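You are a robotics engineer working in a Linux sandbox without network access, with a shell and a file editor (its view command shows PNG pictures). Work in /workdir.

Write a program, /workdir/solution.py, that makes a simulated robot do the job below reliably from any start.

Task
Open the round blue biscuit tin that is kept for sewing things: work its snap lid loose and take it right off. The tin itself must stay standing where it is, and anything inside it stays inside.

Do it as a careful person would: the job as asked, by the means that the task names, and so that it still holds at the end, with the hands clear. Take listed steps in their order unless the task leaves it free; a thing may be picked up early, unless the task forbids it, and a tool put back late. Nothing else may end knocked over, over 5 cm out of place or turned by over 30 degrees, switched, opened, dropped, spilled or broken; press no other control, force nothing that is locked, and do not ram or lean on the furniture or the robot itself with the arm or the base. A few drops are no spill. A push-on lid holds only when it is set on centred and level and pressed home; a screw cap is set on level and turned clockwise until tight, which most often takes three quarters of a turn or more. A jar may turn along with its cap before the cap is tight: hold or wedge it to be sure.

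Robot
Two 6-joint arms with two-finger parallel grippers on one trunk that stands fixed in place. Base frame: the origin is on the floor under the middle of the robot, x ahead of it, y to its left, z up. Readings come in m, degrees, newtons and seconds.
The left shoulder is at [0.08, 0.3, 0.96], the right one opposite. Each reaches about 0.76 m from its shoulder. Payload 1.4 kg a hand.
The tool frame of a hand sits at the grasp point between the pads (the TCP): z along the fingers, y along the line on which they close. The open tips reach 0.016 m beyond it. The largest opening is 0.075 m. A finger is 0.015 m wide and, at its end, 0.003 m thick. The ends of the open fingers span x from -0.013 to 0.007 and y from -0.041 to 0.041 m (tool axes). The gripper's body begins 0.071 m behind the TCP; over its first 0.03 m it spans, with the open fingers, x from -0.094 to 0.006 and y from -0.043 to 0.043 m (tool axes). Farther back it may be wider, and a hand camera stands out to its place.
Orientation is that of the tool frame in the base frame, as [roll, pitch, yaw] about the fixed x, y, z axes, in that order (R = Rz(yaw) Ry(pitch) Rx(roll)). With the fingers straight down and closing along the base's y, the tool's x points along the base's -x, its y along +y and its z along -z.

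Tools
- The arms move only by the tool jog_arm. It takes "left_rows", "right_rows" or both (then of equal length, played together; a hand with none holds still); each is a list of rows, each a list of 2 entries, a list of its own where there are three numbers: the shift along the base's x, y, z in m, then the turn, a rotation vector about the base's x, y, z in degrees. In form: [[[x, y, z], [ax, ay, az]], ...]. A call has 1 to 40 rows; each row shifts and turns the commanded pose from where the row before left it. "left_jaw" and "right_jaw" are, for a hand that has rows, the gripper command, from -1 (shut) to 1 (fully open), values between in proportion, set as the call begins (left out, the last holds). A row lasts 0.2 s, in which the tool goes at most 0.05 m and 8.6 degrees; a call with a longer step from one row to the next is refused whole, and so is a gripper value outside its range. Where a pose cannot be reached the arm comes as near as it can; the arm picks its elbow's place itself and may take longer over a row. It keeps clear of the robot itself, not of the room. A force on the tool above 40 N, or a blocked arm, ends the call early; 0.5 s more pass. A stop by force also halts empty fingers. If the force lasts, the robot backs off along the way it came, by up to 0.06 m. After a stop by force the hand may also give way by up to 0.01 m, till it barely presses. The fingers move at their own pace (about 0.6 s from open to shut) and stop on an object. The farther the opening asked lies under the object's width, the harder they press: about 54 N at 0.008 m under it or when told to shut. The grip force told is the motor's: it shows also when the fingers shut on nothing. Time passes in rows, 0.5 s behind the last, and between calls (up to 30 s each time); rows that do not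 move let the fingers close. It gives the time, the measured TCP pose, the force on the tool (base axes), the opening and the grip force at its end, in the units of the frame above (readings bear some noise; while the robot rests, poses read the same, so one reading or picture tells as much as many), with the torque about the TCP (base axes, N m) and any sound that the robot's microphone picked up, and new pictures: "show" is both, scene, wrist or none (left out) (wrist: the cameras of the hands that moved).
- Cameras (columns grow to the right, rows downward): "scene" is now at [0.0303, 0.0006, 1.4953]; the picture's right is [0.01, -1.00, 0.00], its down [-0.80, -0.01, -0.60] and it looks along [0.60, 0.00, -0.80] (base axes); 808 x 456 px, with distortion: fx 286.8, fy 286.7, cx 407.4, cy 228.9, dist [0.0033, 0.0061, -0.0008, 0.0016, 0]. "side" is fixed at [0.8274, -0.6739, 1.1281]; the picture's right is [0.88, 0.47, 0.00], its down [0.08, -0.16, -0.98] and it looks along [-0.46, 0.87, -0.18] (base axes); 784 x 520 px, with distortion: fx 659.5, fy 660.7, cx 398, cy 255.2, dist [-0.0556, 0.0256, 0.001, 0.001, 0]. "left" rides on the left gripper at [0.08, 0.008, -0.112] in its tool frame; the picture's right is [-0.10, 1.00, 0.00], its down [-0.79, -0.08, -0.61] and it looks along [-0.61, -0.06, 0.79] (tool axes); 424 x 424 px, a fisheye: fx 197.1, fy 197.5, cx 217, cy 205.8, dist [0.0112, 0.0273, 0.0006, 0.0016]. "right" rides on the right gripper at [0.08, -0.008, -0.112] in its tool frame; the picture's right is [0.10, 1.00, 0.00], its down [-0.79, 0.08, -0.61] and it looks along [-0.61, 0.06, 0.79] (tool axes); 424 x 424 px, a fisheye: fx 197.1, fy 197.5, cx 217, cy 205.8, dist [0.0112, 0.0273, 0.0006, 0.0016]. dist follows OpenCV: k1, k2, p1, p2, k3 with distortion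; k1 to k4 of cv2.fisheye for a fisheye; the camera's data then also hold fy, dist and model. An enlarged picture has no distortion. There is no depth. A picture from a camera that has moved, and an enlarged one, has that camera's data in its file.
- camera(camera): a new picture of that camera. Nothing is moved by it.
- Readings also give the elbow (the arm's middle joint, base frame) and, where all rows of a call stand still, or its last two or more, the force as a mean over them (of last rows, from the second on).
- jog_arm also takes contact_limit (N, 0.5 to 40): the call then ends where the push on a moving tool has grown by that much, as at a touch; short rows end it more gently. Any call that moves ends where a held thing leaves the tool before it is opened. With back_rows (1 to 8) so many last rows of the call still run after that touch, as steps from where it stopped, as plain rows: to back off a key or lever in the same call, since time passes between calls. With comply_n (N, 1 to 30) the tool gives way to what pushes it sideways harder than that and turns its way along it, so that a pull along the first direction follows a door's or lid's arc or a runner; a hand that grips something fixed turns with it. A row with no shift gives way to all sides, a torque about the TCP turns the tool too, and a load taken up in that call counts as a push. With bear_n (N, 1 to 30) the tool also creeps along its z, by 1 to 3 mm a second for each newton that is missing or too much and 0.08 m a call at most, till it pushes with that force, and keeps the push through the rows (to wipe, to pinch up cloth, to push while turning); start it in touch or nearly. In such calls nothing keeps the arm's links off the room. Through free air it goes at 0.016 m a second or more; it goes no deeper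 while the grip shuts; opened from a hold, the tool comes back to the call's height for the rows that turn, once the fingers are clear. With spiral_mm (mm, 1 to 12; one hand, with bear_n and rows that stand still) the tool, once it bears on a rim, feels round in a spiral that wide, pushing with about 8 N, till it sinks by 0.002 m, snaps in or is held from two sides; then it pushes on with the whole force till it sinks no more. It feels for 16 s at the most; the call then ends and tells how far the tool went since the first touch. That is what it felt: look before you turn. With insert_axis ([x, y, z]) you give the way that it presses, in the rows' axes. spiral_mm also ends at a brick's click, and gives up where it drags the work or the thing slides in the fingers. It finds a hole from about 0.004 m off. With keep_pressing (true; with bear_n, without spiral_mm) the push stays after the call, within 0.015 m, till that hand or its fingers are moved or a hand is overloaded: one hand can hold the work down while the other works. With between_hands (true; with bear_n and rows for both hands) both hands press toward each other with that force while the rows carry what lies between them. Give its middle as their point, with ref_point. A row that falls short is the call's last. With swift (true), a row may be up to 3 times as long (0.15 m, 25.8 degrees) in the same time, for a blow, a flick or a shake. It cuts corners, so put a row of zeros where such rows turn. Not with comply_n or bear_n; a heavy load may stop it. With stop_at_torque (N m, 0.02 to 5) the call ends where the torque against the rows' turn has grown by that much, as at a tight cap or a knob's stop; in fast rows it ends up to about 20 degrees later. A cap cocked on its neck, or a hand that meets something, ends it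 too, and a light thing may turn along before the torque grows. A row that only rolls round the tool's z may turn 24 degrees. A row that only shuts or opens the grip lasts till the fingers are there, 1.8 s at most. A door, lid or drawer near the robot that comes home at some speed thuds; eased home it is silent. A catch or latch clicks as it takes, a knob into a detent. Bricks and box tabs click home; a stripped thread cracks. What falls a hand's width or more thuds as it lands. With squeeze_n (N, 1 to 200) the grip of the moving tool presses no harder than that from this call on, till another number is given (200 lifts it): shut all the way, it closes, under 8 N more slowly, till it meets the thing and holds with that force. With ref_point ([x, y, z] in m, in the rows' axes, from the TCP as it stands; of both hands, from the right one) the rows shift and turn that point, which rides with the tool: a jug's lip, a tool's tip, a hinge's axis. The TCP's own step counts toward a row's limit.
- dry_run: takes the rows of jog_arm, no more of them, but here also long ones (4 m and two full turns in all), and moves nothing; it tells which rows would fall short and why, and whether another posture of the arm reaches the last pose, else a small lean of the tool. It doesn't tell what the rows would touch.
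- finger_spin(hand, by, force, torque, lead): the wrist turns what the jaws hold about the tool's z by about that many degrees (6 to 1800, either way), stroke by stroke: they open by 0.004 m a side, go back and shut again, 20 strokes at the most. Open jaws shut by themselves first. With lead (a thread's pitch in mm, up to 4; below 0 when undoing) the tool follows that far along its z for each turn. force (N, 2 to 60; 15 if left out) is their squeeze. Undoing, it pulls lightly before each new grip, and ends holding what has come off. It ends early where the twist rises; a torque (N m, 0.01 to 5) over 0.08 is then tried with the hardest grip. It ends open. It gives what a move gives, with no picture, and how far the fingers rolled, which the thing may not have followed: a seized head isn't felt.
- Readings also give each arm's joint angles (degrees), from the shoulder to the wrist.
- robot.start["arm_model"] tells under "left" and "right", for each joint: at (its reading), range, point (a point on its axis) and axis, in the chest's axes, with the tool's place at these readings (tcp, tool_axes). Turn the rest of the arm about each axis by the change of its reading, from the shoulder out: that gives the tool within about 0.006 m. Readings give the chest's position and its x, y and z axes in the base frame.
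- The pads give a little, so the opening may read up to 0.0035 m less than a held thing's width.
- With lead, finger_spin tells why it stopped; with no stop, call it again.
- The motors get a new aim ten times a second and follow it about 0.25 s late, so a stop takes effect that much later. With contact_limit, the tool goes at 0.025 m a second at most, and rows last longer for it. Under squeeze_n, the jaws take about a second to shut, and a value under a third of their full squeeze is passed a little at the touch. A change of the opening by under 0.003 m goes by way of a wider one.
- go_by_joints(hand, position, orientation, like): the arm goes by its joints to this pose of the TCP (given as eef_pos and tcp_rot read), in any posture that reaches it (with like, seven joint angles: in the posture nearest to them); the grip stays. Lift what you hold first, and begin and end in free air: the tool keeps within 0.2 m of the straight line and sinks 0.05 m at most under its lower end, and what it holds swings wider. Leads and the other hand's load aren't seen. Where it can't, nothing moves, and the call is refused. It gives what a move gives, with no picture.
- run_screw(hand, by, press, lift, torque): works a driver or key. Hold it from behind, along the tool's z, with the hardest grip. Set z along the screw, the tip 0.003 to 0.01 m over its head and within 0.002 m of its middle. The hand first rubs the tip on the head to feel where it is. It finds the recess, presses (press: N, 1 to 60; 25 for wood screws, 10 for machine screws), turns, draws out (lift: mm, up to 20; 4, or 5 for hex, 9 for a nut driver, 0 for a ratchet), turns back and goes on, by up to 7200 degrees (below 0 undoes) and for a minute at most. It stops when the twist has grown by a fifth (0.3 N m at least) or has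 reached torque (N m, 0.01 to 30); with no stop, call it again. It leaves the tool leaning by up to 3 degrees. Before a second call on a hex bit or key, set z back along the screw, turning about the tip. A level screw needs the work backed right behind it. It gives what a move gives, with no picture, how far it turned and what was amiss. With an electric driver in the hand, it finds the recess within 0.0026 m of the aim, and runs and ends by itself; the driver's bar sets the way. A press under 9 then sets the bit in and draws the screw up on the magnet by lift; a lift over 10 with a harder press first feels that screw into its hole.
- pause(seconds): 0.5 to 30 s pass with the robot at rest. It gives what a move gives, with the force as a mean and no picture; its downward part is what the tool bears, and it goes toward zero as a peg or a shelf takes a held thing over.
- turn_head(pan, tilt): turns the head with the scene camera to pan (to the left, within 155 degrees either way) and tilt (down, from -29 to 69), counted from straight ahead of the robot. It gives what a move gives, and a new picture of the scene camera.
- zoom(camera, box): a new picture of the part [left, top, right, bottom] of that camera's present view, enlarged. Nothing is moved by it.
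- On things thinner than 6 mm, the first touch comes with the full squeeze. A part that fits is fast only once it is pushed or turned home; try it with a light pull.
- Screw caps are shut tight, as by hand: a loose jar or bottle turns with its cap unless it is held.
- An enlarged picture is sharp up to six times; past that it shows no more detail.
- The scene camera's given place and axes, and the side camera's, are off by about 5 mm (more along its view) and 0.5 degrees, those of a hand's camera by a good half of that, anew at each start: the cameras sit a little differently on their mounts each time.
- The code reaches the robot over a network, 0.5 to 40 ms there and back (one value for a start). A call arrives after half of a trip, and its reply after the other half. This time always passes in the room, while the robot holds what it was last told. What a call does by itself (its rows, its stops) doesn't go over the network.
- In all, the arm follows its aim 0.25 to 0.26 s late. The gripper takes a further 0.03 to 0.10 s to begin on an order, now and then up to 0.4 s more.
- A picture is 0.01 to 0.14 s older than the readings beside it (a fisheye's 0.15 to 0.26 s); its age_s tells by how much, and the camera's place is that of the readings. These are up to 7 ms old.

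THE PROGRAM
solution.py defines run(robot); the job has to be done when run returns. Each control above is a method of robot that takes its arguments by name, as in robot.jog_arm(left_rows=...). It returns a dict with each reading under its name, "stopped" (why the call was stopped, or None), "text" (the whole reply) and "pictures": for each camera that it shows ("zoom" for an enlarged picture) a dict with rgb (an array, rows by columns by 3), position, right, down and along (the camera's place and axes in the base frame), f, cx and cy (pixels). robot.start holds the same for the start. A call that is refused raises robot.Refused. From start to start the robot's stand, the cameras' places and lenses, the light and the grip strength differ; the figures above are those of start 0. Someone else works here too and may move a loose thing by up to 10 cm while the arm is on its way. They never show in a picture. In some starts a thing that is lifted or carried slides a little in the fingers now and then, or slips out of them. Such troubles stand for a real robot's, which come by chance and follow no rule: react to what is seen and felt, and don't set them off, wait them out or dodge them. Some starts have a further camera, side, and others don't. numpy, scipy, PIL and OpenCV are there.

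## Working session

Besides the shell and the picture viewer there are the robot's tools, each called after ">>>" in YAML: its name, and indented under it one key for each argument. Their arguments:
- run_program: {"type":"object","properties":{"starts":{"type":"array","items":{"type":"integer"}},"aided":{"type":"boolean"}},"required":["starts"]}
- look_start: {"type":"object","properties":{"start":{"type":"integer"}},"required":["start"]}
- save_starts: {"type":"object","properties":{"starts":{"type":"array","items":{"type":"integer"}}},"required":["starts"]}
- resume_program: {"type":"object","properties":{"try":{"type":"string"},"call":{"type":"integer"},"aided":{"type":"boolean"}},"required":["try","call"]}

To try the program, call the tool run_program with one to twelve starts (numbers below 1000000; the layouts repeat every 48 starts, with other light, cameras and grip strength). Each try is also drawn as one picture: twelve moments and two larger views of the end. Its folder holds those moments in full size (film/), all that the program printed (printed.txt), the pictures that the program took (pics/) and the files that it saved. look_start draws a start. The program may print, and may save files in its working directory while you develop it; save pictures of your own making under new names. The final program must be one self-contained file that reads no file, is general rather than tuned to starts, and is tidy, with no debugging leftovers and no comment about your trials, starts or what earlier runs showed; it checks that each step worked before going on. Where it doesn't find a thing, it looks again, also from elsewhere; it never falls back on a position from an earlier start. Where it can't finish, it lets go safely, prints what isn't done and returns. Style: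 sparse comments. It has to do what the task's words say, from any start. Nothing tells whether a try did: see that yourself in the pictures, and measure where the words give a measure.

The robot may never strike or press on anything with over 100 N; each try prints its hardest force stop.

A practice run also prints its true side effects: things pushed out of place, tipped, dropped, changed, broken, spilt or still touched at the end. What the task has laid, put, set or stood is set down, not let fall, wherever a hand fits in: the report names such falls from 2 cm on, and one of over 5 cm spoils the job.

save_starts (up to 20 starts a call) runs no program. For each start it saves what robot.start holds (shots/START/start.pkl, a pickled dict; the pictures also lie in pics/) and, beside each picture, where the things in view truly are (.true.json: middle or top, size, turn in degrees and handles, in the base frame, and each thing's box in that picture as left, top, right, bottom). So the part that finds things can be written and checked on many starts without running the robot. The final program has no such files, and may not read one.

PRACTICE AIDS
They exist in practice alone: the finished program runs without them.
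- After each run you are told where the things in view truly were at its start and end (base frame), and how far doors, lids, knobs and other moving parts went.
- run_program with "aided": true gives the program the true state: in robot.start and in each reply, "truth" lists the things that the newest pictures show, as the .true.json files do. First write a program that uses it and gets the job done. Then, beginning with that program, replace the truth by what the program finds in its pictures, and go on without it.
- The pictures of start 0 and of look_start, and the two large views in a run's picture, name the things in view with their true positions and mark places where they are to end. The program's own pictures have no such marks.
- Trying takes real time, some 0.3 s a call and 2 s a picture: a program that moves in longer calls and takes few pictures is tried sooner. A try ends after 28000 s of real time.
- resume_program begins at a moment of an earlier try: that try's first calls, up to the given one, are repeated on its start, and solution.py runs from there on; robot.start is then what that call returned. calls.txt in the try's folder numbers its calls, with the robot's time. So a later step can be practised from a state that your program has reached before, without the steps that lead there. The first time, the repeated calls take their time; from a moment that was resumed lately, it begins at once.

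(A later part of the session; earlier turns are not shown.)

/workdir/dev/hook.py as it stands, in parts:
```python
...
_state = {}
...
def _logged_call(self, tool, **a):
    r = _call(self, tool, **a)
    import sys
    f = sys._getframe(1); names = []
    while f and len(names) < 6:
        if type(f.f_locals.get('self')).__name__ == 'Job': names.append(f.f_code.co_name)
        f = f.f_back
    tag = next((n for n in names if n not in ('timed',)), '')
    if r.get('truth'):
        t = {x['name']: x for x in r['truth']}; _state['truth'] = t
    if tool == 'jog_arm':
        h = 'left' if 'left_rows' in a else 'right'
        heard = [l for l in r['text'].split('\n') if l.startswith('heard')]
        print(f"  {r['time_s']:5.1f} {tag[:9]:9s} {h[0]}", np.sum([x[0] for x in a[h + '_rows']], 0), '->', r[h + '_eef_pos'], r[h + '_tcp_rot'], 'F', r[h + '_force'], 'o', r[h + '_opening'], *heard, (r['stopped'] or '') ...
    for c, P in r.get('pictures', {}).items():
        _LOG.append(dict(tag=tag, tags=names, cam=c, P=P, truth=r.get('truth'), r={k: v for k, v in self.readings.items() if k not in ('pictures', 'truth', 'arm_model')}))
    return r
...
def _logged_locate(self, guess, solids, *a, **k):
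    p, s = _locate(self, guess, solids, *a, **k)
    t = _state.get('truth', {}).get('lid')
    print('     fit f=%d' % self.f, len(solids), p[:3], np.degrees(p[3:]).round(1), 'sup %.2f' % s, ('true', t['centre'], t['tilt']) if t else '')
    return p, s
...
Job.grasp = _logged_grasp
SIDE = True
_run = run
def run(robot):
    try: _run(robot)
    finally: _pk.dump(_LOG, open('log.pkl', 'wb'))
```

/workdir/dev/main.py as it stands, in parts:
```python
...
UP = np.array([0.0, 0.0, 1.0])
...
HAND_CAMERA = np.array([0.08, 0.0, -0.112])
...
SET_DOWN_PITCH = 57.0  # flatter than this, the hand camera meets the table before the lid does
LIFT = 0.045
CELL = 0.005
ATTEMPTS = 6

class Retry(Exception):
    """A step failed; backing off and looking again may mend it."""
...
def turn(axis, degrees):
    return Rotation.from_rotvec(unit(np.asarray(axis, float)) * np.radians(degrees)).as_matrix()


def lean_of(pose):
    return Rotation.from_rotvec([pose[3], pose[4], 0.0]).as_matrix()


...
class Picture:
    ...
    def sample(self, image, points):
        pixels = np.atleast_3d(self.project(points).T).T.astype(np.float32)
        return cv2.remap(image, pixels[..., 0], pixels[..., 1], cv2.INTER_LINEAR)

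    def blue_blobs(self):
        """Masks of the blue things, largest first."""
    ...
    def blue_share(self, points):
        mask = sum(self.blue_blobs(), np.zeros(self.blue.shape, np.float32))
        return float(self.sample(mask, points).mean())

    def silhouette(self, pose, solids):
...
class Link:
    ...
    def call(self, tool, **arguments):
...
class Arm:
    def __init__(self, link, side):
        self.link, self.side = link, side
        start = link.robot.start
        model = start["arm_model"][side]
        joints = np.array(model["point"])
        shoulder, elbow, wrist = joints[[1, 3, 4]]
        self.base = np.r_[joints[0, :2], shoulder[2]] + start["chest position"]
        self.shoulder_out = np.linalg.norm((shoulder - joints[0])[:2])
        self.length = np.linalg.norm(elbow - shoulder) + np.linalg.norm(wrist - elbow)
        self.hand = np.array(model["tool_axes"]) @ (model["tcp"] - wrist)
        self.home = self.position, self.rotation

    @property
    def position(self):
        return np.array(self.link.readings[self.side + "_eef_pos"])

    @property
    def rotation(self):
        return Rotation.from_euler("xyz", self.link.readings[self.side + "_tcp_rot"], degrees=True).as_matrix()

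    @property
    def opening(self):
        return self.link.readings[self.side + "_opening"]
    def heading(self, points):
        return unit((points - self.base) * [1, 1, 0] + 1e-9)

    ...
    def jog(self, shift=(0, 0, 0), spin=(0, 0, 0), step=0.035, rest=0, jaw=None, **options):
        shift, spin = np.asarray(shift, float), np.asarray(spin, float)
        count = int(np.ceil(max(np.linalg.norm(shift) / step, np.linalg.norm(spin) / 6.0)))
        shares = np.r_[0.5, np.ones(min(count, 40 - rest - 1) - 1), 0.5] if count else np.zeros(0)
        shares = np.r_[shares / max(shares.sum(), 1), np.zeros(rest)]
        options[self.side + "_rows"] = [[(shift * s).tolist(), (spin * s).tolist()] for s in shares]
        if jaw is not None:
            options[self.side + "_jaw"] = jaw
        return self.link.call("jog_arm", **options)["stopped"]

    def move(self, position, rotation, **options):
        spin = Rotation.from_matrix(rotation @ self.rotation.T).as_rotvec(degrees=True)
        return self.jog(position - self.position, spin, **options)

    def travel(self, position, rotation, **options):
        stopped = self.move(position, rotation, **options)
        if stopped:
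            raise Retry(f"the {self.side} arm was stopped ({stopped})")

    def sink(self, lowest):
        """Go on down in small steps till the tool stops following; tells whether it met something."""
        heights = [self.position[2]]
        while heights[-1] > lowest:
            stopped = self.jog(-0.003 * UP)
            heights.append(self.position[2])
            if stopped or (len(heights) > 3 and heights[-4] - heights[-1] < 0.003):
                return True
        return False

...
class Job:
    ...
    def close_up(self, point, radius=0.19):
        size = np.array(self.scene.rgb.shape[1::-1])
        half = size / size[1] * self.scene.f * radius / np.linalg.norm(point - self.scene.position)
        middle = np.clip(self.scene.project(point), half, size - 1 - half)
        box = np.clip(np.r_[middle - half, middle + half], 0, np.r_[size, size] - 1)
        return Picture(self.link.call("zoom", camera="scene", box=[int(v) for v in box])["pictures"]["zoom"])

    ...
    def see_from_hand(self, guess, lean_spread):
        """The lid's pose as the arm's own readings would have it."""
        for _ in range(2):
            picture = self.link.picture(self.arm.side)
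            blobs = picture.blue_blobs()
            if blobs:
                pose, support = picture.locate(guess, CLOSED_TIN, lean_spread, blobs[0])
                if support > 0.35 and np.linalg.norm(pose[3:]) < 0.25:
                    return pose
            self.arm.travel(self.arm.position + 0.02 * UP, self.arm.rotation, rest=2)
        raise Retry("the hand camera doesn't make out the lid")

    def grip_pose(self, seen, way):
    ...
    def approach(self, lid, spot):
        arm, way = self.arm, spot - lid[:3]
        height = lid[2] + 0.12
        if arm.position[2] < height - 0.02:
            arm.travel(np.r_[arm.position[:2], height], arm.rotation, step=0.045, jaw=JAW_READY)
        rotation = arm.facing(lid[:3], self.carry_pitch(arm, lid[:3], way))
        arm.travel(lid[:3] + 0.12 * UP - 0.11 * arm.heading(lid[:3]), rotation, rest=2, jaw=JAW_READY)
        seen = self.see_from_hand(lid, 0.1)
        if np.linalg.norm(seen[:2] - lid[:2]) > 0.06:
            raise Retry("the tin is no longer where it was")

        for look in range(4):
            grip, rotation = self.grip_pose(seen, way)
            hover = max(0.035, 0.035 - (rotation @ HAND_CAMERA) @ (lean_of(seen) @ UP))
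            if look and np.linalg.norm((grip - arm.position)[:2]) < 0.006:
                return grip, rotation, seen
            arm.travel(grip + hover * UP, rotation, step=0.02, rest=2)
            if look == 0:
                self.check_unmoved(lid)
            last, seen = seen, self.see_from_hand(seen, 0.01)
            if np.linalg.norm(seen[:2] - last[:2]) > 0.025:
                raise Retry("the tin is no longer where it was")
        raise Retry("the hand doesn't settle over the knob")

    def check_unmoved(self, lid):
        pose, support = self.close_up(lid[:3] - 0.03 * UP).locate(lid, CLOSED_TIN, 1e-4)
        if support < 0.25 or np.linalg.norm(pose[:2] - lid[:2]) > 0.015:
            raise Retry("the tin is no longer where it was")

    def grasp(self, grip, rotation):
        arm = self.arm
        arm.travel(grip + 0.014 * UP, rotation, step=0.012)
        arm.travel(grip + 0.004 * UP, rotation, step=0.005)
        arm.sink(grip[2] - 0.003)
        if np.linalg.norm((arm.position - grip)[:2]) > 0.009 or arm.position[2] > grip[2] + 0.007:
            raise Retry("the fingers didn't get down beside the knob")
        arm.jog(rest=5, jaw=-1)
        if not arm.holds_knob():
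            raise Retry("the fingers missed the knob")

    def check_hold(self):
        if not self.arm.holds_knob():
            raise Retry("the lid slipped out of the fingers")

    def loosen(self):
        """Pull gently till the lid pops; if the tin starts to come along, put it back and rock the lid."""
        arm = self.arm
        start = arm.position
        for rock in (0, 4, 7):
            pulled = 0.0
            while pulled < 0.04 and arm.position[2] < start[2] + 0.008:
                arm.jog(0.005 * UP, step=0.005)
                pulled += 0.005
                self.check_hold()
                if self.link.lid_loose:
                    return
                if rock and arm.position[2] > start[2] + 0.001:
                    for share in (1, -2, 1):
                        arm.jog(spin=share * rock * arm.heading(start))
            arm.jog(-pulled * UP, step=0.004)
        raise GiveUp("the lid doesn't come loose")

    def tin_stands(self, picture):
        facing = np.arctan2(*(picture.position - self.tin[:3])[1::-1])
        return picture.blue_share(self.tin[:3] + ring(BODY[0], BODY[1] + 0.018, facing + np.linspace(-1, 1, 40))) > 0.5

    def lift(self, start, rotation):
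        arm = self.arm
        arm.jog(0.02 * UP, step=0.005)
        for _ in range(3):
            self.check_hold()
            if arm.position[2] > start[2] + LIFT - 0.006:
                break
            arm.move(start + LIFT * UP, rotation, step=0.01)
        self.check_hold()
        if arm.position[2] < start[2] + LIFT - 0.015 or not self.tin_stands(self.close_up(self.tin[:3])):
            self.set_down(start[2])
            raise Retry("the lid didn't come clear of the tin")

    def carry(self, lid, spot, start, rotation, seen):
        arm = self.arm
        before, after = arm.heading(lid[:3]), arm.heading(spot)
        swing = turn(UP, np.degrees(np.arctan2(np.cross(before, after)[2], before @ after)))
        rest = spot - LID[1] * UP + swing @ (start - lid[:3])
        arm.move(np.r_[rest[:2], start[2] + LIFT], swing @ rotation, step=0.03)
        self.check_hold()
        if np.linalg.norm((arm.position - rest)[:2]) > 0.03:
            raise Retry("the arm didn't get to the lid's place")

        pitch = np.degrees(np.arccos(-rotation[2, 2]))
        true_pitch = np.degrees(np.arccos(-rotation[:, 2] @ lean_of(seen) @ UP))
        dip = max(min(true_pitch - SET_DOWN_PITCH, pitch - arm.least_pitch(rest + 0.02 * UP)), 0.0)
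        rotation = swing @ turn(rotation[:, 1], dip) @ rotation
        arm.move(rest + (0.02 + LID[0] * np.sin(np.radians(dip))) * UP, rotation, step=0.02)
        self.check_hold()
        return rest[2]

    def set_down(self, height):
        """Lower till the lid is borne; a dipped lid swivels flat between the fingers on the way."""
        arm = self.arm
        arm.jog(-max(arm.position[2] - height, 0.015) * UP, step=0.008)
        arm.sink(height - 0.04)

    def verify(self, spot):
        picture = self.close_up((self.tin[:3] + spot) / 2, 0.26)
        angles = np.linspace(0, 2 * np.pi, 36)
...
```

```bash
cd /workdir && python3 - <<'E'
s=open('dev/main.py').read()
s=s.replace('''        mask = sum(self.blue_blobs(), np.zeros(self.blue.shape, np.float32))
        return float(self.sample(mask, points).mean())
''','''        red, _, blue = np.moveaxis(self.sample(self.colour, points), -1, 0)
        return ((blue > 1.4 * red) & (self.sample(self.blue, points) > 1.5)).mean(-1).squeeze()
''')
s=s.replace('''        self.home = self.position, self.rotation
''','''        self.rotation = self.read_rotation()
        self.home = self.position, self.rotation
''')
s=s.replace('''    @property
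    def rotation(self):
        return''','''    def read_rotation(self):
        return''')
s=s.replace('''        return self.link.call("jog_arm", **options)["stopped"]
''','''        stopped = self.link.call("jog_arm", **options)["stopped"]
        turned = Rotation.from_rotvec(spin, degrees=True).as_matrix() @ self.rotation
        self.rotation = self.read_rotation() if stopped else turned
        return stopped
''')
s=s.replace('''            self.arm.travel(self.arm.position + 0.02 * UP, self.arm.rotation, rest=2)
''','''            self.arm.jog(0.015 * UP - 0.03 * self.arm.heading(guess[:3]), rest=2)
''')
a=s.index('        for look in range(4):'); b=s.index('    def check_unmoved')
s=s[:a]+'''        grip, rotation = self.grip_pose(seen, way)
        hover = max(0.035, 0.045 - (rotation @ HAND_CAMERA) @ (lean_of(seen) @ UP))
        arm.travel(grip + hover * UP - 0.04 * arm.heading(grip), rotation, step=0.02, rest=2)
        self.check_unmoved(lid)
        first, seen = seen, self.see_from_hand(seen, 0.01)
        if np.linalg.norm(seen[:2] - first[:2]) > 0.025:
            raise Retry("the tin is no longer where it was")
        return *self.grip_pose(seen, way), seen

'''+s[b:]
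s=s.replace('''        arm.travel(grip + 0.014 * UP, rotation, step=0.012)
        arm.travel(grip + 0.004 * UP, rotation, step=0.005)
''','''        for height, step in ((0.028, 0.015), (0.015, 0.006), (0.005, 0.005)):
            arm.travel(grip + height * UP, rotation, step=step)
''')
open('dev/main.py','w').write(s)
h=open('dev/hook.py').read()
h=h.replace("('true', t['centre'], t['tilt']) if t else '')","('true', t['centre'], t['tilt'], _state['truth'].get('biscuit tin', {}).get('centre')) if t else '')")
h=h.replace("r[h + '_tcp_rot'], 'F'","'p%.1f e%.0f' % (np.degrees(np.arccos(-Rotation.from_euler('xyz', r[h + '_tcp_rot'], degrees=True).as_matrix()[2, 2])), r[h + '_joint angles'][3]), 'F'")
h=h.replace("""    try: _run(robot)
    finally: _pk.dump(_LOG, open('log.pkl', 'wb'))""","""    import builtins
    global print
    f = open('trace.txt', 'w')
    def print(*a):
        builtins.print(*a, file=f, flush=True)
        if not str(a[0]).startswith(' '): builtins.print(*a)
    try: _run(robot)
    finally: _pk.dump(_LOG, open('log.pkl', 'wb'))""")
open('dev/hook.py','w').write(h)
E
cat dev/main.py dev/hook.py > solution.py
```

```text
(no output)
```

>>> run_program:
  starts: [1,2]
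  aided: true

```text
start 1: the program ran to its end; ended at 43 s after 36 calls; force stops 0; side effects: none; picture: runs/009_start1/film.png
truly, at the start (base frame, m): biscuit tin middle [0.679, -0.071, 0.842], turned -45.0 degrees; clothes brush middle [0.414, 0.138, 0.816], turned -33.0 degrees; curved ruler middle [0.743, 0.426, 0.801], turned -52.0 degrees; lid middle [0.679, -0.071, 0.888], turned -45.0 degrees
truly, at the end (base frame, m): biscuit tin middle [0.673, -0.068, 0.842], turned -45.0 degrees; clothes brush middle [0.414, 0.138, 0.816], turned -33.0 degrees; pattern weight middle [0.634, -0.058, 0.823], turned -45.0 degrees; lid middle [0.646, 0.149, 0.817], turned -28.0 degrees; pattern weight middle [0.684, -0.107, 0.823], turned -45.0 degrees; curved ruler middle [0.743, 0.426, 0.801], turned -52.0 degrees; pattern weight middle [0.701, -0.04, 0.823], turned -45.0 degrees
Done: the lid is off and lies beside the tin.

start 2: the program ran to its end; ended at 41 s after 35 calls; force stops 0; side effects: none; picture: runs/009_start2/film.png
truly, at the start (base frame, m): biscuit tin middle [0.643, -0.035, 0.842], turned -45.0 degrees; clothes brush middle [0.378, 0.173, 0.816], turned -33.0 degrees; curved ruler middle [0.708, 0.461, 0.801], turned -52.0 degrees; lid middle [0.643, -0.035, 0.888], turned -45.0 degrees
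truly, at the end (base frame, m): biscuit tin middle [0.637, -0.033, 0.842], turned -45.0 degrees; clothes brush middle [0.378, 0.173, 0.816], turned -33.0 degrees; lid middle [0.631, 0.187, 0.817], turned -26.0 degrees; pattern weight middle [0.648, -0.072, 0.823], turned -45.0 degrees; pattern weight middle [0.598, -0.023, 0.823], turned -45.0 degrees; curved ruler middle [0.708, 0.461, 0.801], turned -52.0 degrees; pattern weight middle [0.665, -0.004, 0.823], turned -45.0 degrees
Done: the lid is off and lies beside the tin.
```

```bash
cd /workdir; cut -c1-190 runs/009_start1/trace.txt
```

```text
     fit f=287 2 [ 0.6847 -0.0728  0.8773] [ 0. -0.] sup 0.94 ('true', [0.679, -0.071, 0.888], 0, [0.679, -0.071, 0.842])
     fit f=1115 2 [ 0.6774 -0.0719  0.8824] [ 0. -0.] sup 0.89 ('true', [0.679, -0.071, 0.888], 0, [0.679, -0.071, 0.842])
     plan left [0.6424 0.1581 0.7954] 69.0
    3.5 approach  l [0.     0.     0.1173] -> [0.4002, 0.2977, 1.0043] p1.1 e68 F [-9.3, 0.5, -4.7] o 0.0559 
    7.2 approach  l [ 0.1829 -0.3129 -0.0019] -> [0.5791, -0.0163, 1.002] p68.9 e87 F [-4.0, 2.3, 0.2] o 0.0559 
     fit f=197 2 [ 0.6712 -0.0871  0.9123] [-5.  -1.6] sup 0.70 ('true', [0.679, -0.071, 0.888], 0, [0.679, -0.071, 0.842])
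    9.4 approach  l [ 0.053  -0.0398 -0.0081] -> [0.6354, -0.055, 0.9984] p73.0 e66 F [-5.9, 4.1, -0.7] o 0.0559 
     fit f=1097 2 [ 0.6776 -0.0721  0.8821] [-0. -0.] sup 0.57 ('true', [0.679, -0.071, 0.888], 0, [0.679, -0.071, 0.842])
     fit f=197 2 [ 0.6708 -0.0843  0.909 ] [-5.2 -1.5] sup 0.54 ('true', [0.679, -0.071, 0.888], 0, [0.679, -0.071, 0.842])
     grip [ 0.6659 -0.0745  0.9188]
   11.5 grasp     l [ 0.0305 -0.0195 -0.0516] -> [0.6662, -0.0742, 0.9493] p71.9 e51 F [-1.5, 1.5, 0.4] o 0.0559 
   12.8 grasp     l [-0.0003 -0.0003 -0.0155] -> [0.6666, -0.0743, 0.9356] p71.7 e52 F [0.1, -0.2, 1.3] o 0.0559 
   14.2 grasp     l [-0.0007 -0.0002 -0.0118] -> [0.6664, -0.0747, 0.9252] p71.6 e54 F [-0.4, -0.5, 1.7] o 0.0559 
   15.1 grasp     l [ 0.     0.    -0.003] -> [0.6665, -0.0756, 0.9232] p71.8 e54 F [-2.1, 1.0, 1.6] o 0.0559 
   16.0 grasp     l [ 0.     0.    -0.003] -> [0.6668, -0.0762, 0.9216] p72.3 e54 F [2.4, -1.5, 1.9] o 0.0559 
   16.9 grasp     l [ 0.     0.    -0.003] -> [0.667, -0.0764, 0.9211] p72.5 e54 F [-0.1, 1.1, 1.9] o 0.0559 
   17.9 grasp     l [ 0.     0.    -0.003] -> [0.6676, -0.0764, 0.9206] p73.0 e55 F [-4.5, 3.6, 2.3] o 0.0559 
   19.8 grasp     l [0. 0. 0.] -> [0.6688, -0.0751, 0.921] p73.1 e55 F [-1.9, 0.1, 2.6] o 0.0198 
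   20.8 loosen    l [0.    0.    0.005] -> [0.6686, -0.075, 0.9217] p73.1 e55 F [5.4, -2.7, 2.4] o 0.0198 
   21.7 loosen    l [0.    0.    0.005] -> [0.6685, -0.0748, 0.9216] p73.1 e55 F [-2.7, 2.4, 0.4] o 0.0198 
   22.6 loosen    l [0.    0.    0.005] -> [0.6686, -0.0749, 0.9223] p73.0 e55 F [-2.9, 1.0, -2.0] o 0.0198 
   23.6 loosen    l [0.    0.    0.005] -> [0.6672, -0.074, 0.9222] p72.0 e54 F [-11.3, 6.6, -2.0] o 0.0198 heard: pop 
   25.1 lift      l [0.   0.   0.02] -> [0.6653, -0.0729, 0.928] p70.3 e52 F [-2.8, 1.4, -3.2] o 0.0198 
   26.8 lift      l [ 0.0035 -0.0022  0.038 ] -> [0.6666, -0.0739, 0.9726] p69.6 e41 F [-14.5, 10.2, -3.3] o 0.0198 
   29.2 carry     l [-0.0315  0.2264 -0.0066] -> [0.6329, 0.1511, 0.9511] p67.6 e97 F [5.5, -2.0, -2.4] o 0.0198 
   30.8 carry     l [ 0.0022  0.0014 -0.0635] -> [0.6322, 0.1516, 0.9036] p59.5 e92 F [-5.2, 0.3, -0.4] o 0.0198 
   32.9 set_down  l [ 0.      0.     -0.0536] -> [0.6407, 0.1497, 0.8648] p61.5 e94 F [0.7, -0.5, 2.3] o 0.0198 
   33.8 set_down  l [ 0.     0.    -0.003] -> [0.6426, 0.1494, 0.8635] p62.0 e94 F [-2.5, 0.0, 1.7] o 0.0198 
   34.7 set_down  l [ 0.     0.    -0.003] -> [0.6437, 0.1491, 0.8631] p62.4 e94 F [-2.9, 0.9, 2.5] o 0.0198 
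   35.7 set_down  l [ 0.     0.    -0.003] -> [0.6444, 0.1484, 0.8622] p62.9 e94 F [0.6, -0.7, 1.8] o 0.0198 
   37.2 withdraw  l [0. 0. 0.] -> [0.6433, 0.1481, 0.8602] p62.4 e94 F [-1.9, 0.2, 1.7] o 0.056 
   38.9 withdraw  l [-0.0068  0.0018  0.07  ] -> [0.6308, 0.1521, 0.9048] p59.9 e93 F [1.2, -0.1, -2.7] o 0.056 
   40.4 withdraw  l [-0.0581  0.015   0.0976] -> [0.5782, 0.1675, 1.0142] p61.1 e97 F [3.7, -1.7, 1.0] o 0.056 
   43.4 withdraw  l [-0.1791  0.1301 -0.0118] -> [0.3953, 0.2951, 1.0045] p1.0 e70 F [-0.6, -1.1, 0.1] o 0.056 
     fit f=801 1 [0.6472 0.1499 0.8099] [0.5 0.2] sup 0.91 ('true', [0.646, 0.149, 0.817], 0, [0.673, -0.068, 0.842])
Done: the lid is off and lies beside the tin.
```

View /workdir/runs/009_start1/film.png

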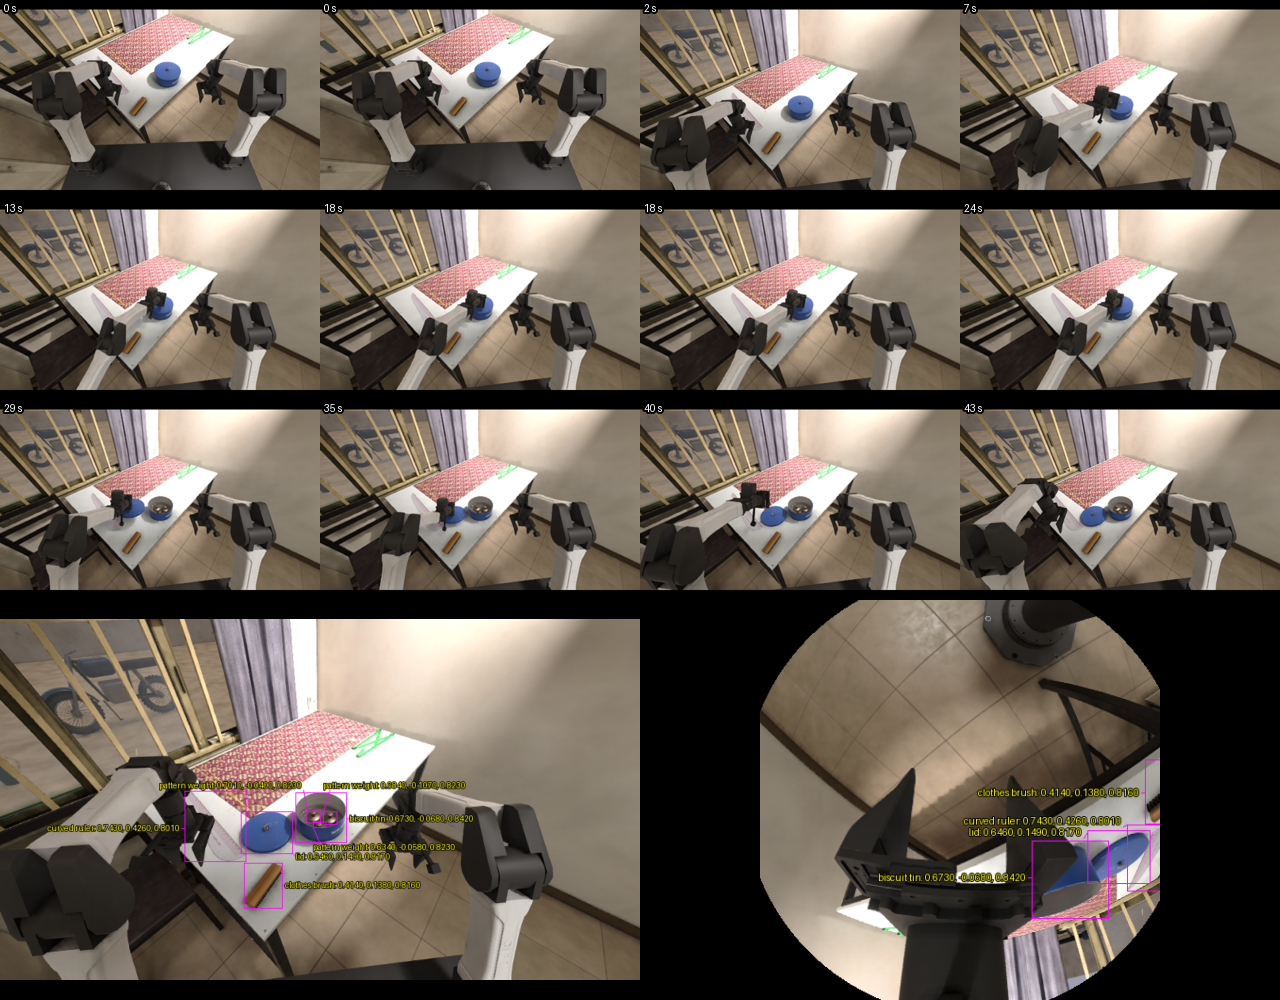

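```bash
cd /workdir && python3 - <<'E'
s=open('dev/main.py').read()
s=s.replace('''        arm.move(np.r_[rest[:2], start[2] + LIFT], swing @ rotation, step=0.03)
        self.check_hold()
''','''        for share in (0.3, 1.0):
            place = start + share * (rest - start)
            arm.move(np.r_[place[:2], start[2] + LIFT + 0.012], turn(UP, share * angle) @ rotation, step=0.03)
            self.check_hold()
''')
s=s.replace('''        swing = turn(UP, np.degrees(np.arctan2(np.cross(before, after)[2], before @ after)))
''','''        angle = np.degrees(np.arctan2(np.cross(before, after)[2], before @ after))
        swing = turn(UP, angle)
''')
open('dev/main.py','w').write(s)
h=open('dev/hook.py').read()
h=h.replace("""    for c, P in r.get('pictures', {}).items():
        _LOG""","""        if WATCH and tag in WATCH and self.robot.start.get('truth'):
            t = {x['name']: x for x in self.robot.camera(camera='scene')['truth']}
            print('           lid', t['lid']['centre'], t['lid']['tilt'], t['lid']['foot_top_z'], 'tin', t['biscuit tin']['centre'], t['biscuit tin']['tilt']) if 'lid' in t and 'biscuit tin' in t else 0
    for c, P in r.get('pictures', {}).items():
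        _LOG""")
h=h.replace("SIDE = True","SIDE = False\nWATCH = ('loosen', 'lift', 'carry', 'set_down')")
open('dev/hook.py','w').write(h)
E
cat dev/main.py dev/hook.py > solution.py
```

```text
(no output)
```

>>> run_program:
  starts: [3,6]
  aided: true

```text
start 3: the program ran to its end; ended at 43 s after 46 calls; force stops 0; side effects: none; picture: runs/010_start3/film.png
truly, at the start (base frame, m): biscuit tin middle [0.714, 0.035, 0.842], turned -45.0 degrees; clothes brush middle [0.449, 0.244, 0.816], turned -33.0 degrees; lid middle [0.714, 0.035, 0.888], turned -45.0 degrees; curved ruler middle [0.778, 0.532, 0.801], turned -52.0 degrees
truly, at the end (base frame, m): biscuit tin middle [0.709, 0.037, 0.842], turned -45.0 degrees; clothes brush middle [0.449, 0.244, 0.816], turned -33.0 degrees; lid middle [0.717, 0.27, 0.817], turned -26.0 degrees; pattern weight middle [0.67, 0.047, 0.823], turned -45.0 degrees; pattern weight middle [0.72, -0.002, 0.823], turned -45.0 degrees
Done: the lid is off and lies beside the tin.

start 6: the program ran to its end; ended at 44 s after 48 calls; force stops 0; side effects: none; picture: runs/010_start6/film.png
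truly, at the start (base frame, m): biscuit tin middle [0.679, -0.071, 0.842], turned -45.0 degrees; clothes brush middle [0.414, 0.138, 0.816], turned -33.0 degrees; curved ruler middle [0.743, 0.426, 0.801], turned -52.0 degrees; lid middle [0.679, -0.071, 0.888], turned -45.0 degrees
truly, at the end (base frame, m): biscuit tin middle [0.674, -0.067, 0.842], turned -45.0 degrees; clothes brush middle [0.414, 0.138, 0.816], turned -33.0 degrees; pattern weight middle [0.635, -0.057, 0.823], turned -45.0 degrees; lid middle [0.649, 0.153, 0.817], turned -27.0 degrees; pattern weight middle [0.684, -0.106, 0.823], turned -45.0 degrees; curved ruler middle [0.743, 0.426, 0.801], turned -52.0 degrees; pattern weight middle [0.702, -0.039, 0.823], turned -45.0 degrees
Done: the lid is off and lies beside the tin.
```

```bash
cd /workdir; for s in 3 6; do sed -n '/grip/,$p' runs/010_start$s/trace.txt | cut -c1-150 | grep -v withdraw; done
```

```text
     grip [0.7179 0.0346 0.8947]
   11.3 grasp     l [ 0.0341 -0.0127 -0.041 ] -> [0.7181, 0.0338, 0.9238] p65.4 e42 F [-9.2, 4.5, 0.4] o 0.0559 
   12.7 grasp     l [-0.0002  0.0008 -0.0141] -> [0.7189, 0.0337, 0.9146] p65.5 e43 F [0.3, -0.4, 2.2] o 0.0559 
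   14.0 grasp     l [-0.001   0.0009 -0.0149] -> [0.7179, 0.0348, 0.8975] p65.4 e47 F [0.5, -0.1, 2.0] o 0.0559 
   14.9 grasp     l [ 0.     0.    -0.003] -> [0.7187, 0.0352, 0.8981] p65.7 e47 F [5.1, -2.6, 1.5] o 0.0559 
   15.9 grasp     l [ 0.     0.    -0.003] -> [0.7189, 0.0341, 0.8965] p66.0 e47 F [-2.5, 0.7, 2.6] o 0.0559 
   16.8 grasp     l [ 0.     0.    -0.003] -> [0.72, 0.0336, 0.8963] p66.7 e48 F [-6.6, 2.4, 1.6] o 0.0559 
   18.7 grasp     l [0. 0. 0.] -> [0.7204, 0.0334, 0.8964] p67.0 e48 F [2.8, -1.8, 2.6] o 0.0198 
   19.7 loosen    l [0.    0.    0.005] -> [0.7205, 0.0332, 0.8966] p67.0 e48 F [-3.8, 2.0, 0.9] o 0.0198 
           lid [0.714, 0.035, 0.888] 0 [0.871, 0.905] tin [0.714, 0.035, 0.842] 0
   20.6 loosen    l [0.    0.    0.005] -> [0.7208, 0.0336, 0.8967] p67.0 e48 F [-3.7, 1.0, 0.6] o 0.0198 
           lid [0.714, 0.035, 0.888] 0 [0.871, 0.905] tin [0.714, 0.035, 0.842] 0
   21.6 loosen    l [0.    0.    0.005] -> [0.7194, 0.0339, 0.8968] p66.3 e47 F [-4.8, 2.2, -1.2] o 0.0198 heard: pop 
           lid [0.713, 0.035, 0.888] 0 [0.87, 0.905] tin [0.714, 0.035, 0.842] 0
   23.2 lift      l [0.   0.   0.02] -> [0.7171, 0.0347, 0.9023] p64.7 e45 F [-2.1, 1.5, -3.4] o 0.0198 
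           lid [0.711, 0.036, 0.892] 2 [0.871, 0.914] tin [0.711, 0.036, 0.842] 0
   24.8 lift      l [ 0.0033 -0.0013  0.0391] -> [0.7153, 0.0343, 0.942] p63.0 e32 F [4.5, -0.9, -0.9] o 0.0198 
           lid [0.709, 0.037, 0.932] 4 [0.907, 0.957] tin [0.709, 0.037, 0.842] 0
   26.3 carry     l [0.004  0.0704 0.0114] -> [0.7192, 0.1018, 0.9423] p61.9 e46 F [14.9, -4.4, 0.4] o 0.0198 
           lid [0.712, 0.102, 0.932] 5 [0.904, 0.96] tin [0.709, 0.037, 0.842] 0
   28.3 carry     l [-0.0025  0.1692  0.0111] -> [0.7184, 0.2717, 0.9529] p61.9 e62 F [9.4, -1.6, -1.2] o 0.0198 
           lid [0.711, 0.272, 0.943] 5 [0.916, 0.971] tin [0.709, 0.037, 0.842] 0
   30.1 carry     l [-0.0017 -0.0007 -0.0906] -> [0.7143, 0.272, 0.8807] p53.8 e59 F [-12.2, 0.0, -1.7] o 0.0198 
           lid [0.705, 0.272, 0.873] 13 [0.827, 0.919] tin [0.709, 0.037, 0.842] 0
   32.2 set_down  l [ 0.      0.     -0.0553] -> [0.7239, 0.2717, 0.8415] p56.4 e62 F [0.2, -0.5, 2.1] o 0.0198 
           lid [0.716, 0.271, 0.834] 10 [0.794, 0.874] tin [0.709, 0.037, 0.842] 0
   33.2 set_down  l [ 0.     0.    -0.003] -> [0.7244, 0.2715, 0.8406] p56.8 e62 F [-0.7, 0.1, 2.7] o 0.0198 
           lid [0.716, 0.271, 0.833] 9 [0.795, 0.872] tin [0.709, 0.037, 0.842] 0
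   34.2 set_down  l [ 0.     0.    -0.003] -> [0.7257, 0.2715, 0.8398] p57.1 e62 F [0.3, -0.3, 2.6] o 0.0198 
           lid [0.717, 0.271, 0.832] 9 [0.795, 0.87] tin [0.709, 0.037, 0.842] 0
   35.1 set_down  l [ 0.     0.    -0.003] -> [0.7265, 0.2713, 0.8387] p57.6 e63 F [-0.9, -0.7, 3.3] o 0.0198 
           lid [0.718, 0.271, 0.832] 9 [0.795, 0.868] tin [0.709, 0.037, 0.842] 0
     fit f=839 1 [0.7201 0.2767 0.8094] [ 0.4 -0.7] sup 1.00 ('true', [0.717, 0.27, 0.817], 0, [0.709, 0.037, 0.842])
Done: the lid is off and lies beside the tin.
     grip [ 0.6709 -0.0765  0.9124]
   11.5 grasp     l [ 0.0289 -0.0197 -0.0555] -> [0.6714, -0.0754, 0.9411] p72.8 e50 F [-8.3, 6.7, -0.8] o 0.056 
   12.8 grasp     l [-0.0005 -0.0011 -0.0137] -> [0.6721, -0.0776, 0.9313] p72.8 e51 F [-3.0, 1.5, 2.2] o 0.056 
   14.1 grasp     l [-0.0012  0.0011 -0.0139] -> [0.6708, -0.0771, 0.9167] p72.8 e53 F [1.1, 0.8, 2.3] o 0.056 
   15.0 grasp     l [ 0.     0.    -0.003] -> [0.671, -0.0776, 0.9167] p73.2 e53 F [4.0, -1.1, 1.9] o 0.056 
   16.0 grasp     l [ 0.     0.    -0.003] -> [0.671, -0.0779, 0.9162] p73.4 e54 F [-2.7, 3.3, 2.4] o 0.056 
   16.9 grasp     l [ 0.     0.    -0.003] -> [0.6721, -0.0777, 0.9165] p73.7 e54 F [5.1, -2.7, 1.7] o 0.056 
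   18.8 grasp     l [0. 0. 0.] -> [0.6715, -0.0791, 0.9162] p73.9 e54 F [-0.1, 1.2, 3.6] o 0.02 
   19.8 loosen    l [0.    0.    0.005] -> [0.6715, -0.0788, 0.9163] p73.9 e54 F [-6.3, 4.0, 0.8] o 0.02 
           lid [0.679, -0.071, 0.888] 0 [0.871, 0.905] tin [0.679, -0.071, 0.842] 0
   20.7 loosen    l [0.    0.    0.005] -> [0.6716, -0.0788, 0.9171] p74.0 e54 F [-3.3, 3.0, 0.1] o 0.02 
           lid [0.679, -0.071, 0.888] 0 [0.871, 0.905] tin [0.679, -0.071, 0.842] 0
   21.7 loosen    l [0.    0.    0.005] -> [0.6711, -0.0784, 0.9166] p73.6 e54 F [-3.1, 3.3, -0.6] o 0.02 heard: pop 
           lid [0.678, -0.07, 0.887] 0 [0.87, 0.904] tin [0.679, -0.071, 0.842] 0
   23.2 lift      l [0.   0.   0.02] -> [0.6698, -0.078, 0.9212] p72.1 e52 F [0.0, -0.4, -2.2] o 0.02 
           lid [0.677, -0.069, 0.891] 1 [0.872, 0.91] tin [0.677, -0.07, 0.842] 0
   25.0 lift      l [ 0.0017 -0.0011  0.04  ] -> [0.6674, -0.0757, 0.9539] p69.4 e43 F [-14.2, 8.4, -3.5] o 0.02 
           lid [0.673, -0.067, 0.924] 4 [0.899, 0.95] tin [0.674, -0.067, 0.842] 0
   26.0 lift      l [ 0.0041 -0.0034  0.0073] -> [0.6721, -0.0787, 0.9735] p70.5 e36 F [-14.5, 9.1, -4.2] o 0.02 
           lid [0.677, -0.07, 0.944] 3 [0.921, 0.967] tin [0.674, -0.067, 0.842] 0
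   27.4 carry     l [-0.0103  0.0679 -0.0003] -> [0.6596, -0.0131, 0.9561] p68.5 e65 F [11.4, -6.3, -0.5] o 0.02 
           lid [0.663, -0.007, 0.926] 5 [0.898, 0.953] tin [0.674, -0.067, 0.842] 0
   29.4 carry     l [-0.0206  0.1615  0.0171] -> [0.64, 0.1462, 0.9762] p68.6 e92 F [4.2, -1.2, -1.9] o 0.02 
           lid [0.643, 0.151, 0.948] 5 [0.922, 0.975] tin [0.674, -0.067, 0.842] 0
   31.1 carry     l [-0.001   0.0022 -0.0903] -> [0.637, 0.1514, 0.9005] p58.8 e90 F [-4.5, 0.7, 0.4] o 0.02 
           lid [0.636, 0.156, 0.876] 14 [0.83, 0.922] tin [0.674, -0.067, 0.842] 0
   33.3 set_down  l [ 0.      0.     -0.0553] -> [0.6449, 0.1487, 0.8615] p60.9 e92 F [-2.2, -0.1, 2.9] o 0.02 
           lid [0.645, 0.153, 0.837] 12 [0.796, 0.879] tin [0.674, -0.067, 0.842] 0
   34.3 set_down  l [ 0.     0.    -0.003] -> [0.6466, 0.1478, 0.8604] p61.5 e92 F [-0.6, -0.6, 2.6] o 0.02 
           lid [0.647, 0.153, 0.836] 11 [0.796, 0.876] tin [0.674, -0.067, 0.842] 0
   35.2 set_down  l [ 0.     0.    -0.003] -> [0.6478, 0.148, 0.8594] p61.9 e92 F [-1.3, 0.0, 2.7] o 0.02 
           lid [0.648, 0.153, 0.835] 11 [0.796, 0.874] tin [0.674, -0.067, 0.842] 0
   36.2 set_down  l [ 0.     0.    -0.003] -> [0.6485, 0.1476, 0.8586] p62.2 e92 F [-0.7, 0.3, 3.4] o 0.02 
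           lid [0.65, 0.152, 0.834] 10 [0.796, 0.872] tin [0.674, -0.067, 0.842] 0
     fit f=803 1 [0.6558 0.154  0.8042] [ 0.3 -0.6] sup 0.98 ('true', [0.649, 0.153, 0.817], 0, [0.674, -0.067, 0.842])
Done: the lid is off and lies beside the tin.
```

```bash
cd /workdir && python3 - <<'E'
s=open('dev/main.py').read()
s=s.replace("arm.jog(rest=5, jaw=-1)","arm.jog(rest=6, jaw=-1, squeeze_n=200)")
s=s.replace('''                arm.jog(0.005 * UP, step=0.005)
                pulled''','''                arm.rise_over(start, 0.005)
                pulled''')
a=s.index('    def lift(self'); b=s.index('    def carry(self')
s=s[:a]+'''    def lift(self, start, rotation):
        arm = self.arm
        for step in range(14):
            missing = start[2] + LIFT - arm.position[2]
            if missing < 0.003:
                break
            arm.rise_over(start, 0.007 if missing > LIFT - 0.02 else min(missing, 0.015), DROOP / 4 * (step < 4))
            self.check_hold()
        if arm.position[2] < start[2] + LIFT - 0.01 or not self.tin_stands(self.close_up(self.tin[:3])):
            self.set_down(start[2])
            raise Retry("the lid didn't come clear of the tin")

'''+s[b:]
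s=s.replace('''    def sink(self, lowest):''','''    def rise_over(self, point, height, pitch_up=0.0):
        self.jog(np.r_[(point - self.position)[:2], height], -pitch_up * self.rotation[:, 1], step=0.008)

    def sink(self, lowest):''')
s=s.replace("LIFT = 0.045\n","LIFT = 0.045\nDROOP = 4.0  # degrees that the wrist gives way when it takes up the lid\n")
s=s.replace("start[2] + LIFT + 0.012], turn(UP, share * angle) @ rotation, step=0.03)","start[2] + LIFT + 0.015], turn(UP, share * angle) @ level, step=0.03)")
s=s.replace("        for share in (0.3, 1.0):","        level = arm.rotation\n        for share in (0.3, 1.0):")
s=s.replace('''        arm.sink(height - 0.04)
''','''        arm.sink(height - 0.04)
        arm.jog(rest=4, jaw=-1, squeeze_n=3)
        arm.sink(height - 0.04)
''')
open('dev/main.py','w').write(s)
E
cat dev/main.py dev/hook.py > solution.py
```

```text
(no output)
```

>>> run_program:
  starts: [3,6]
  aided: true

```text
start 3: the program ran to its end; ended at 62 s after 83 calls; force stops 0; side effects: none; picture: runs/011_start3/film.png
truly, at the start (base frame, m): biscuit tin middle [0.714, 0.035, 0.842], turned -45.0 degrees; clothes brush middle [0.449, 0.244, 0.816], turned -33.0 degrees; lid middle [0.714, 0.035, 0.888], turned -45.0 degrees; curved ruler middle [0.778, 0.532, 0.801], turned -52.0 degrees
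truly, at the end (base frame, m): biscuit tin middle [0.713, 0.036, 0.842], turned -45.0 degrees; clothes brush middle [0.449, 0.244, 0.816], turned -33.0 degrees; lid middle [0.725, 0.269, 0.817], turned -27.0 degrees; pattern weight middle [0.674, 0.046, 0.823], turned -45.0 degrees; pattern weight middle [0.724, -0.003, 0.823], turned -45.0 degrees
Done: the lid is off and lies beside the tin.

start 6: the program ran to its end; ended at 60 s after 78 calls; force stops 0; side effects: none; picture: runs/011_start6/film.png
truly, at the start (base frame, m): biscuit tin middle [0.679, -0.071, 0.842], turned -45.0 degrees; clothes brush middle [0.414, 0.138, 0.816], turned -33.0 degrees; curved ruler middle [0.743, 0.426, 0.801], turned -52.0 degrees; lid middle [0.679, -0.071, 0.888], turned -45.0 degrees
truly, at the end (base frame, m): biscuit tin middle [0.677, -0.07, 0.842], turned -45.0 degrees; clothes brush middle [0.414, 0.138, 0.816], turned -33.0 degrees; pattern weight middle [0.638, -0.06, 0.823], turned -45.0 degrees; lid middle [0.649, 0.151, 0.817], turned -27.0 degrees; pattern weight middle [0.687, -0.109, 0.823], turned -45.0 degrees; curved ruler middle [0.743, 0.426, 0.801], turned -52.0 degrees; pattern weight middle [0.705, -0.042, 0.823], turned -45.0 degrees
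Done: the lid is off and lies beside the tin.
```

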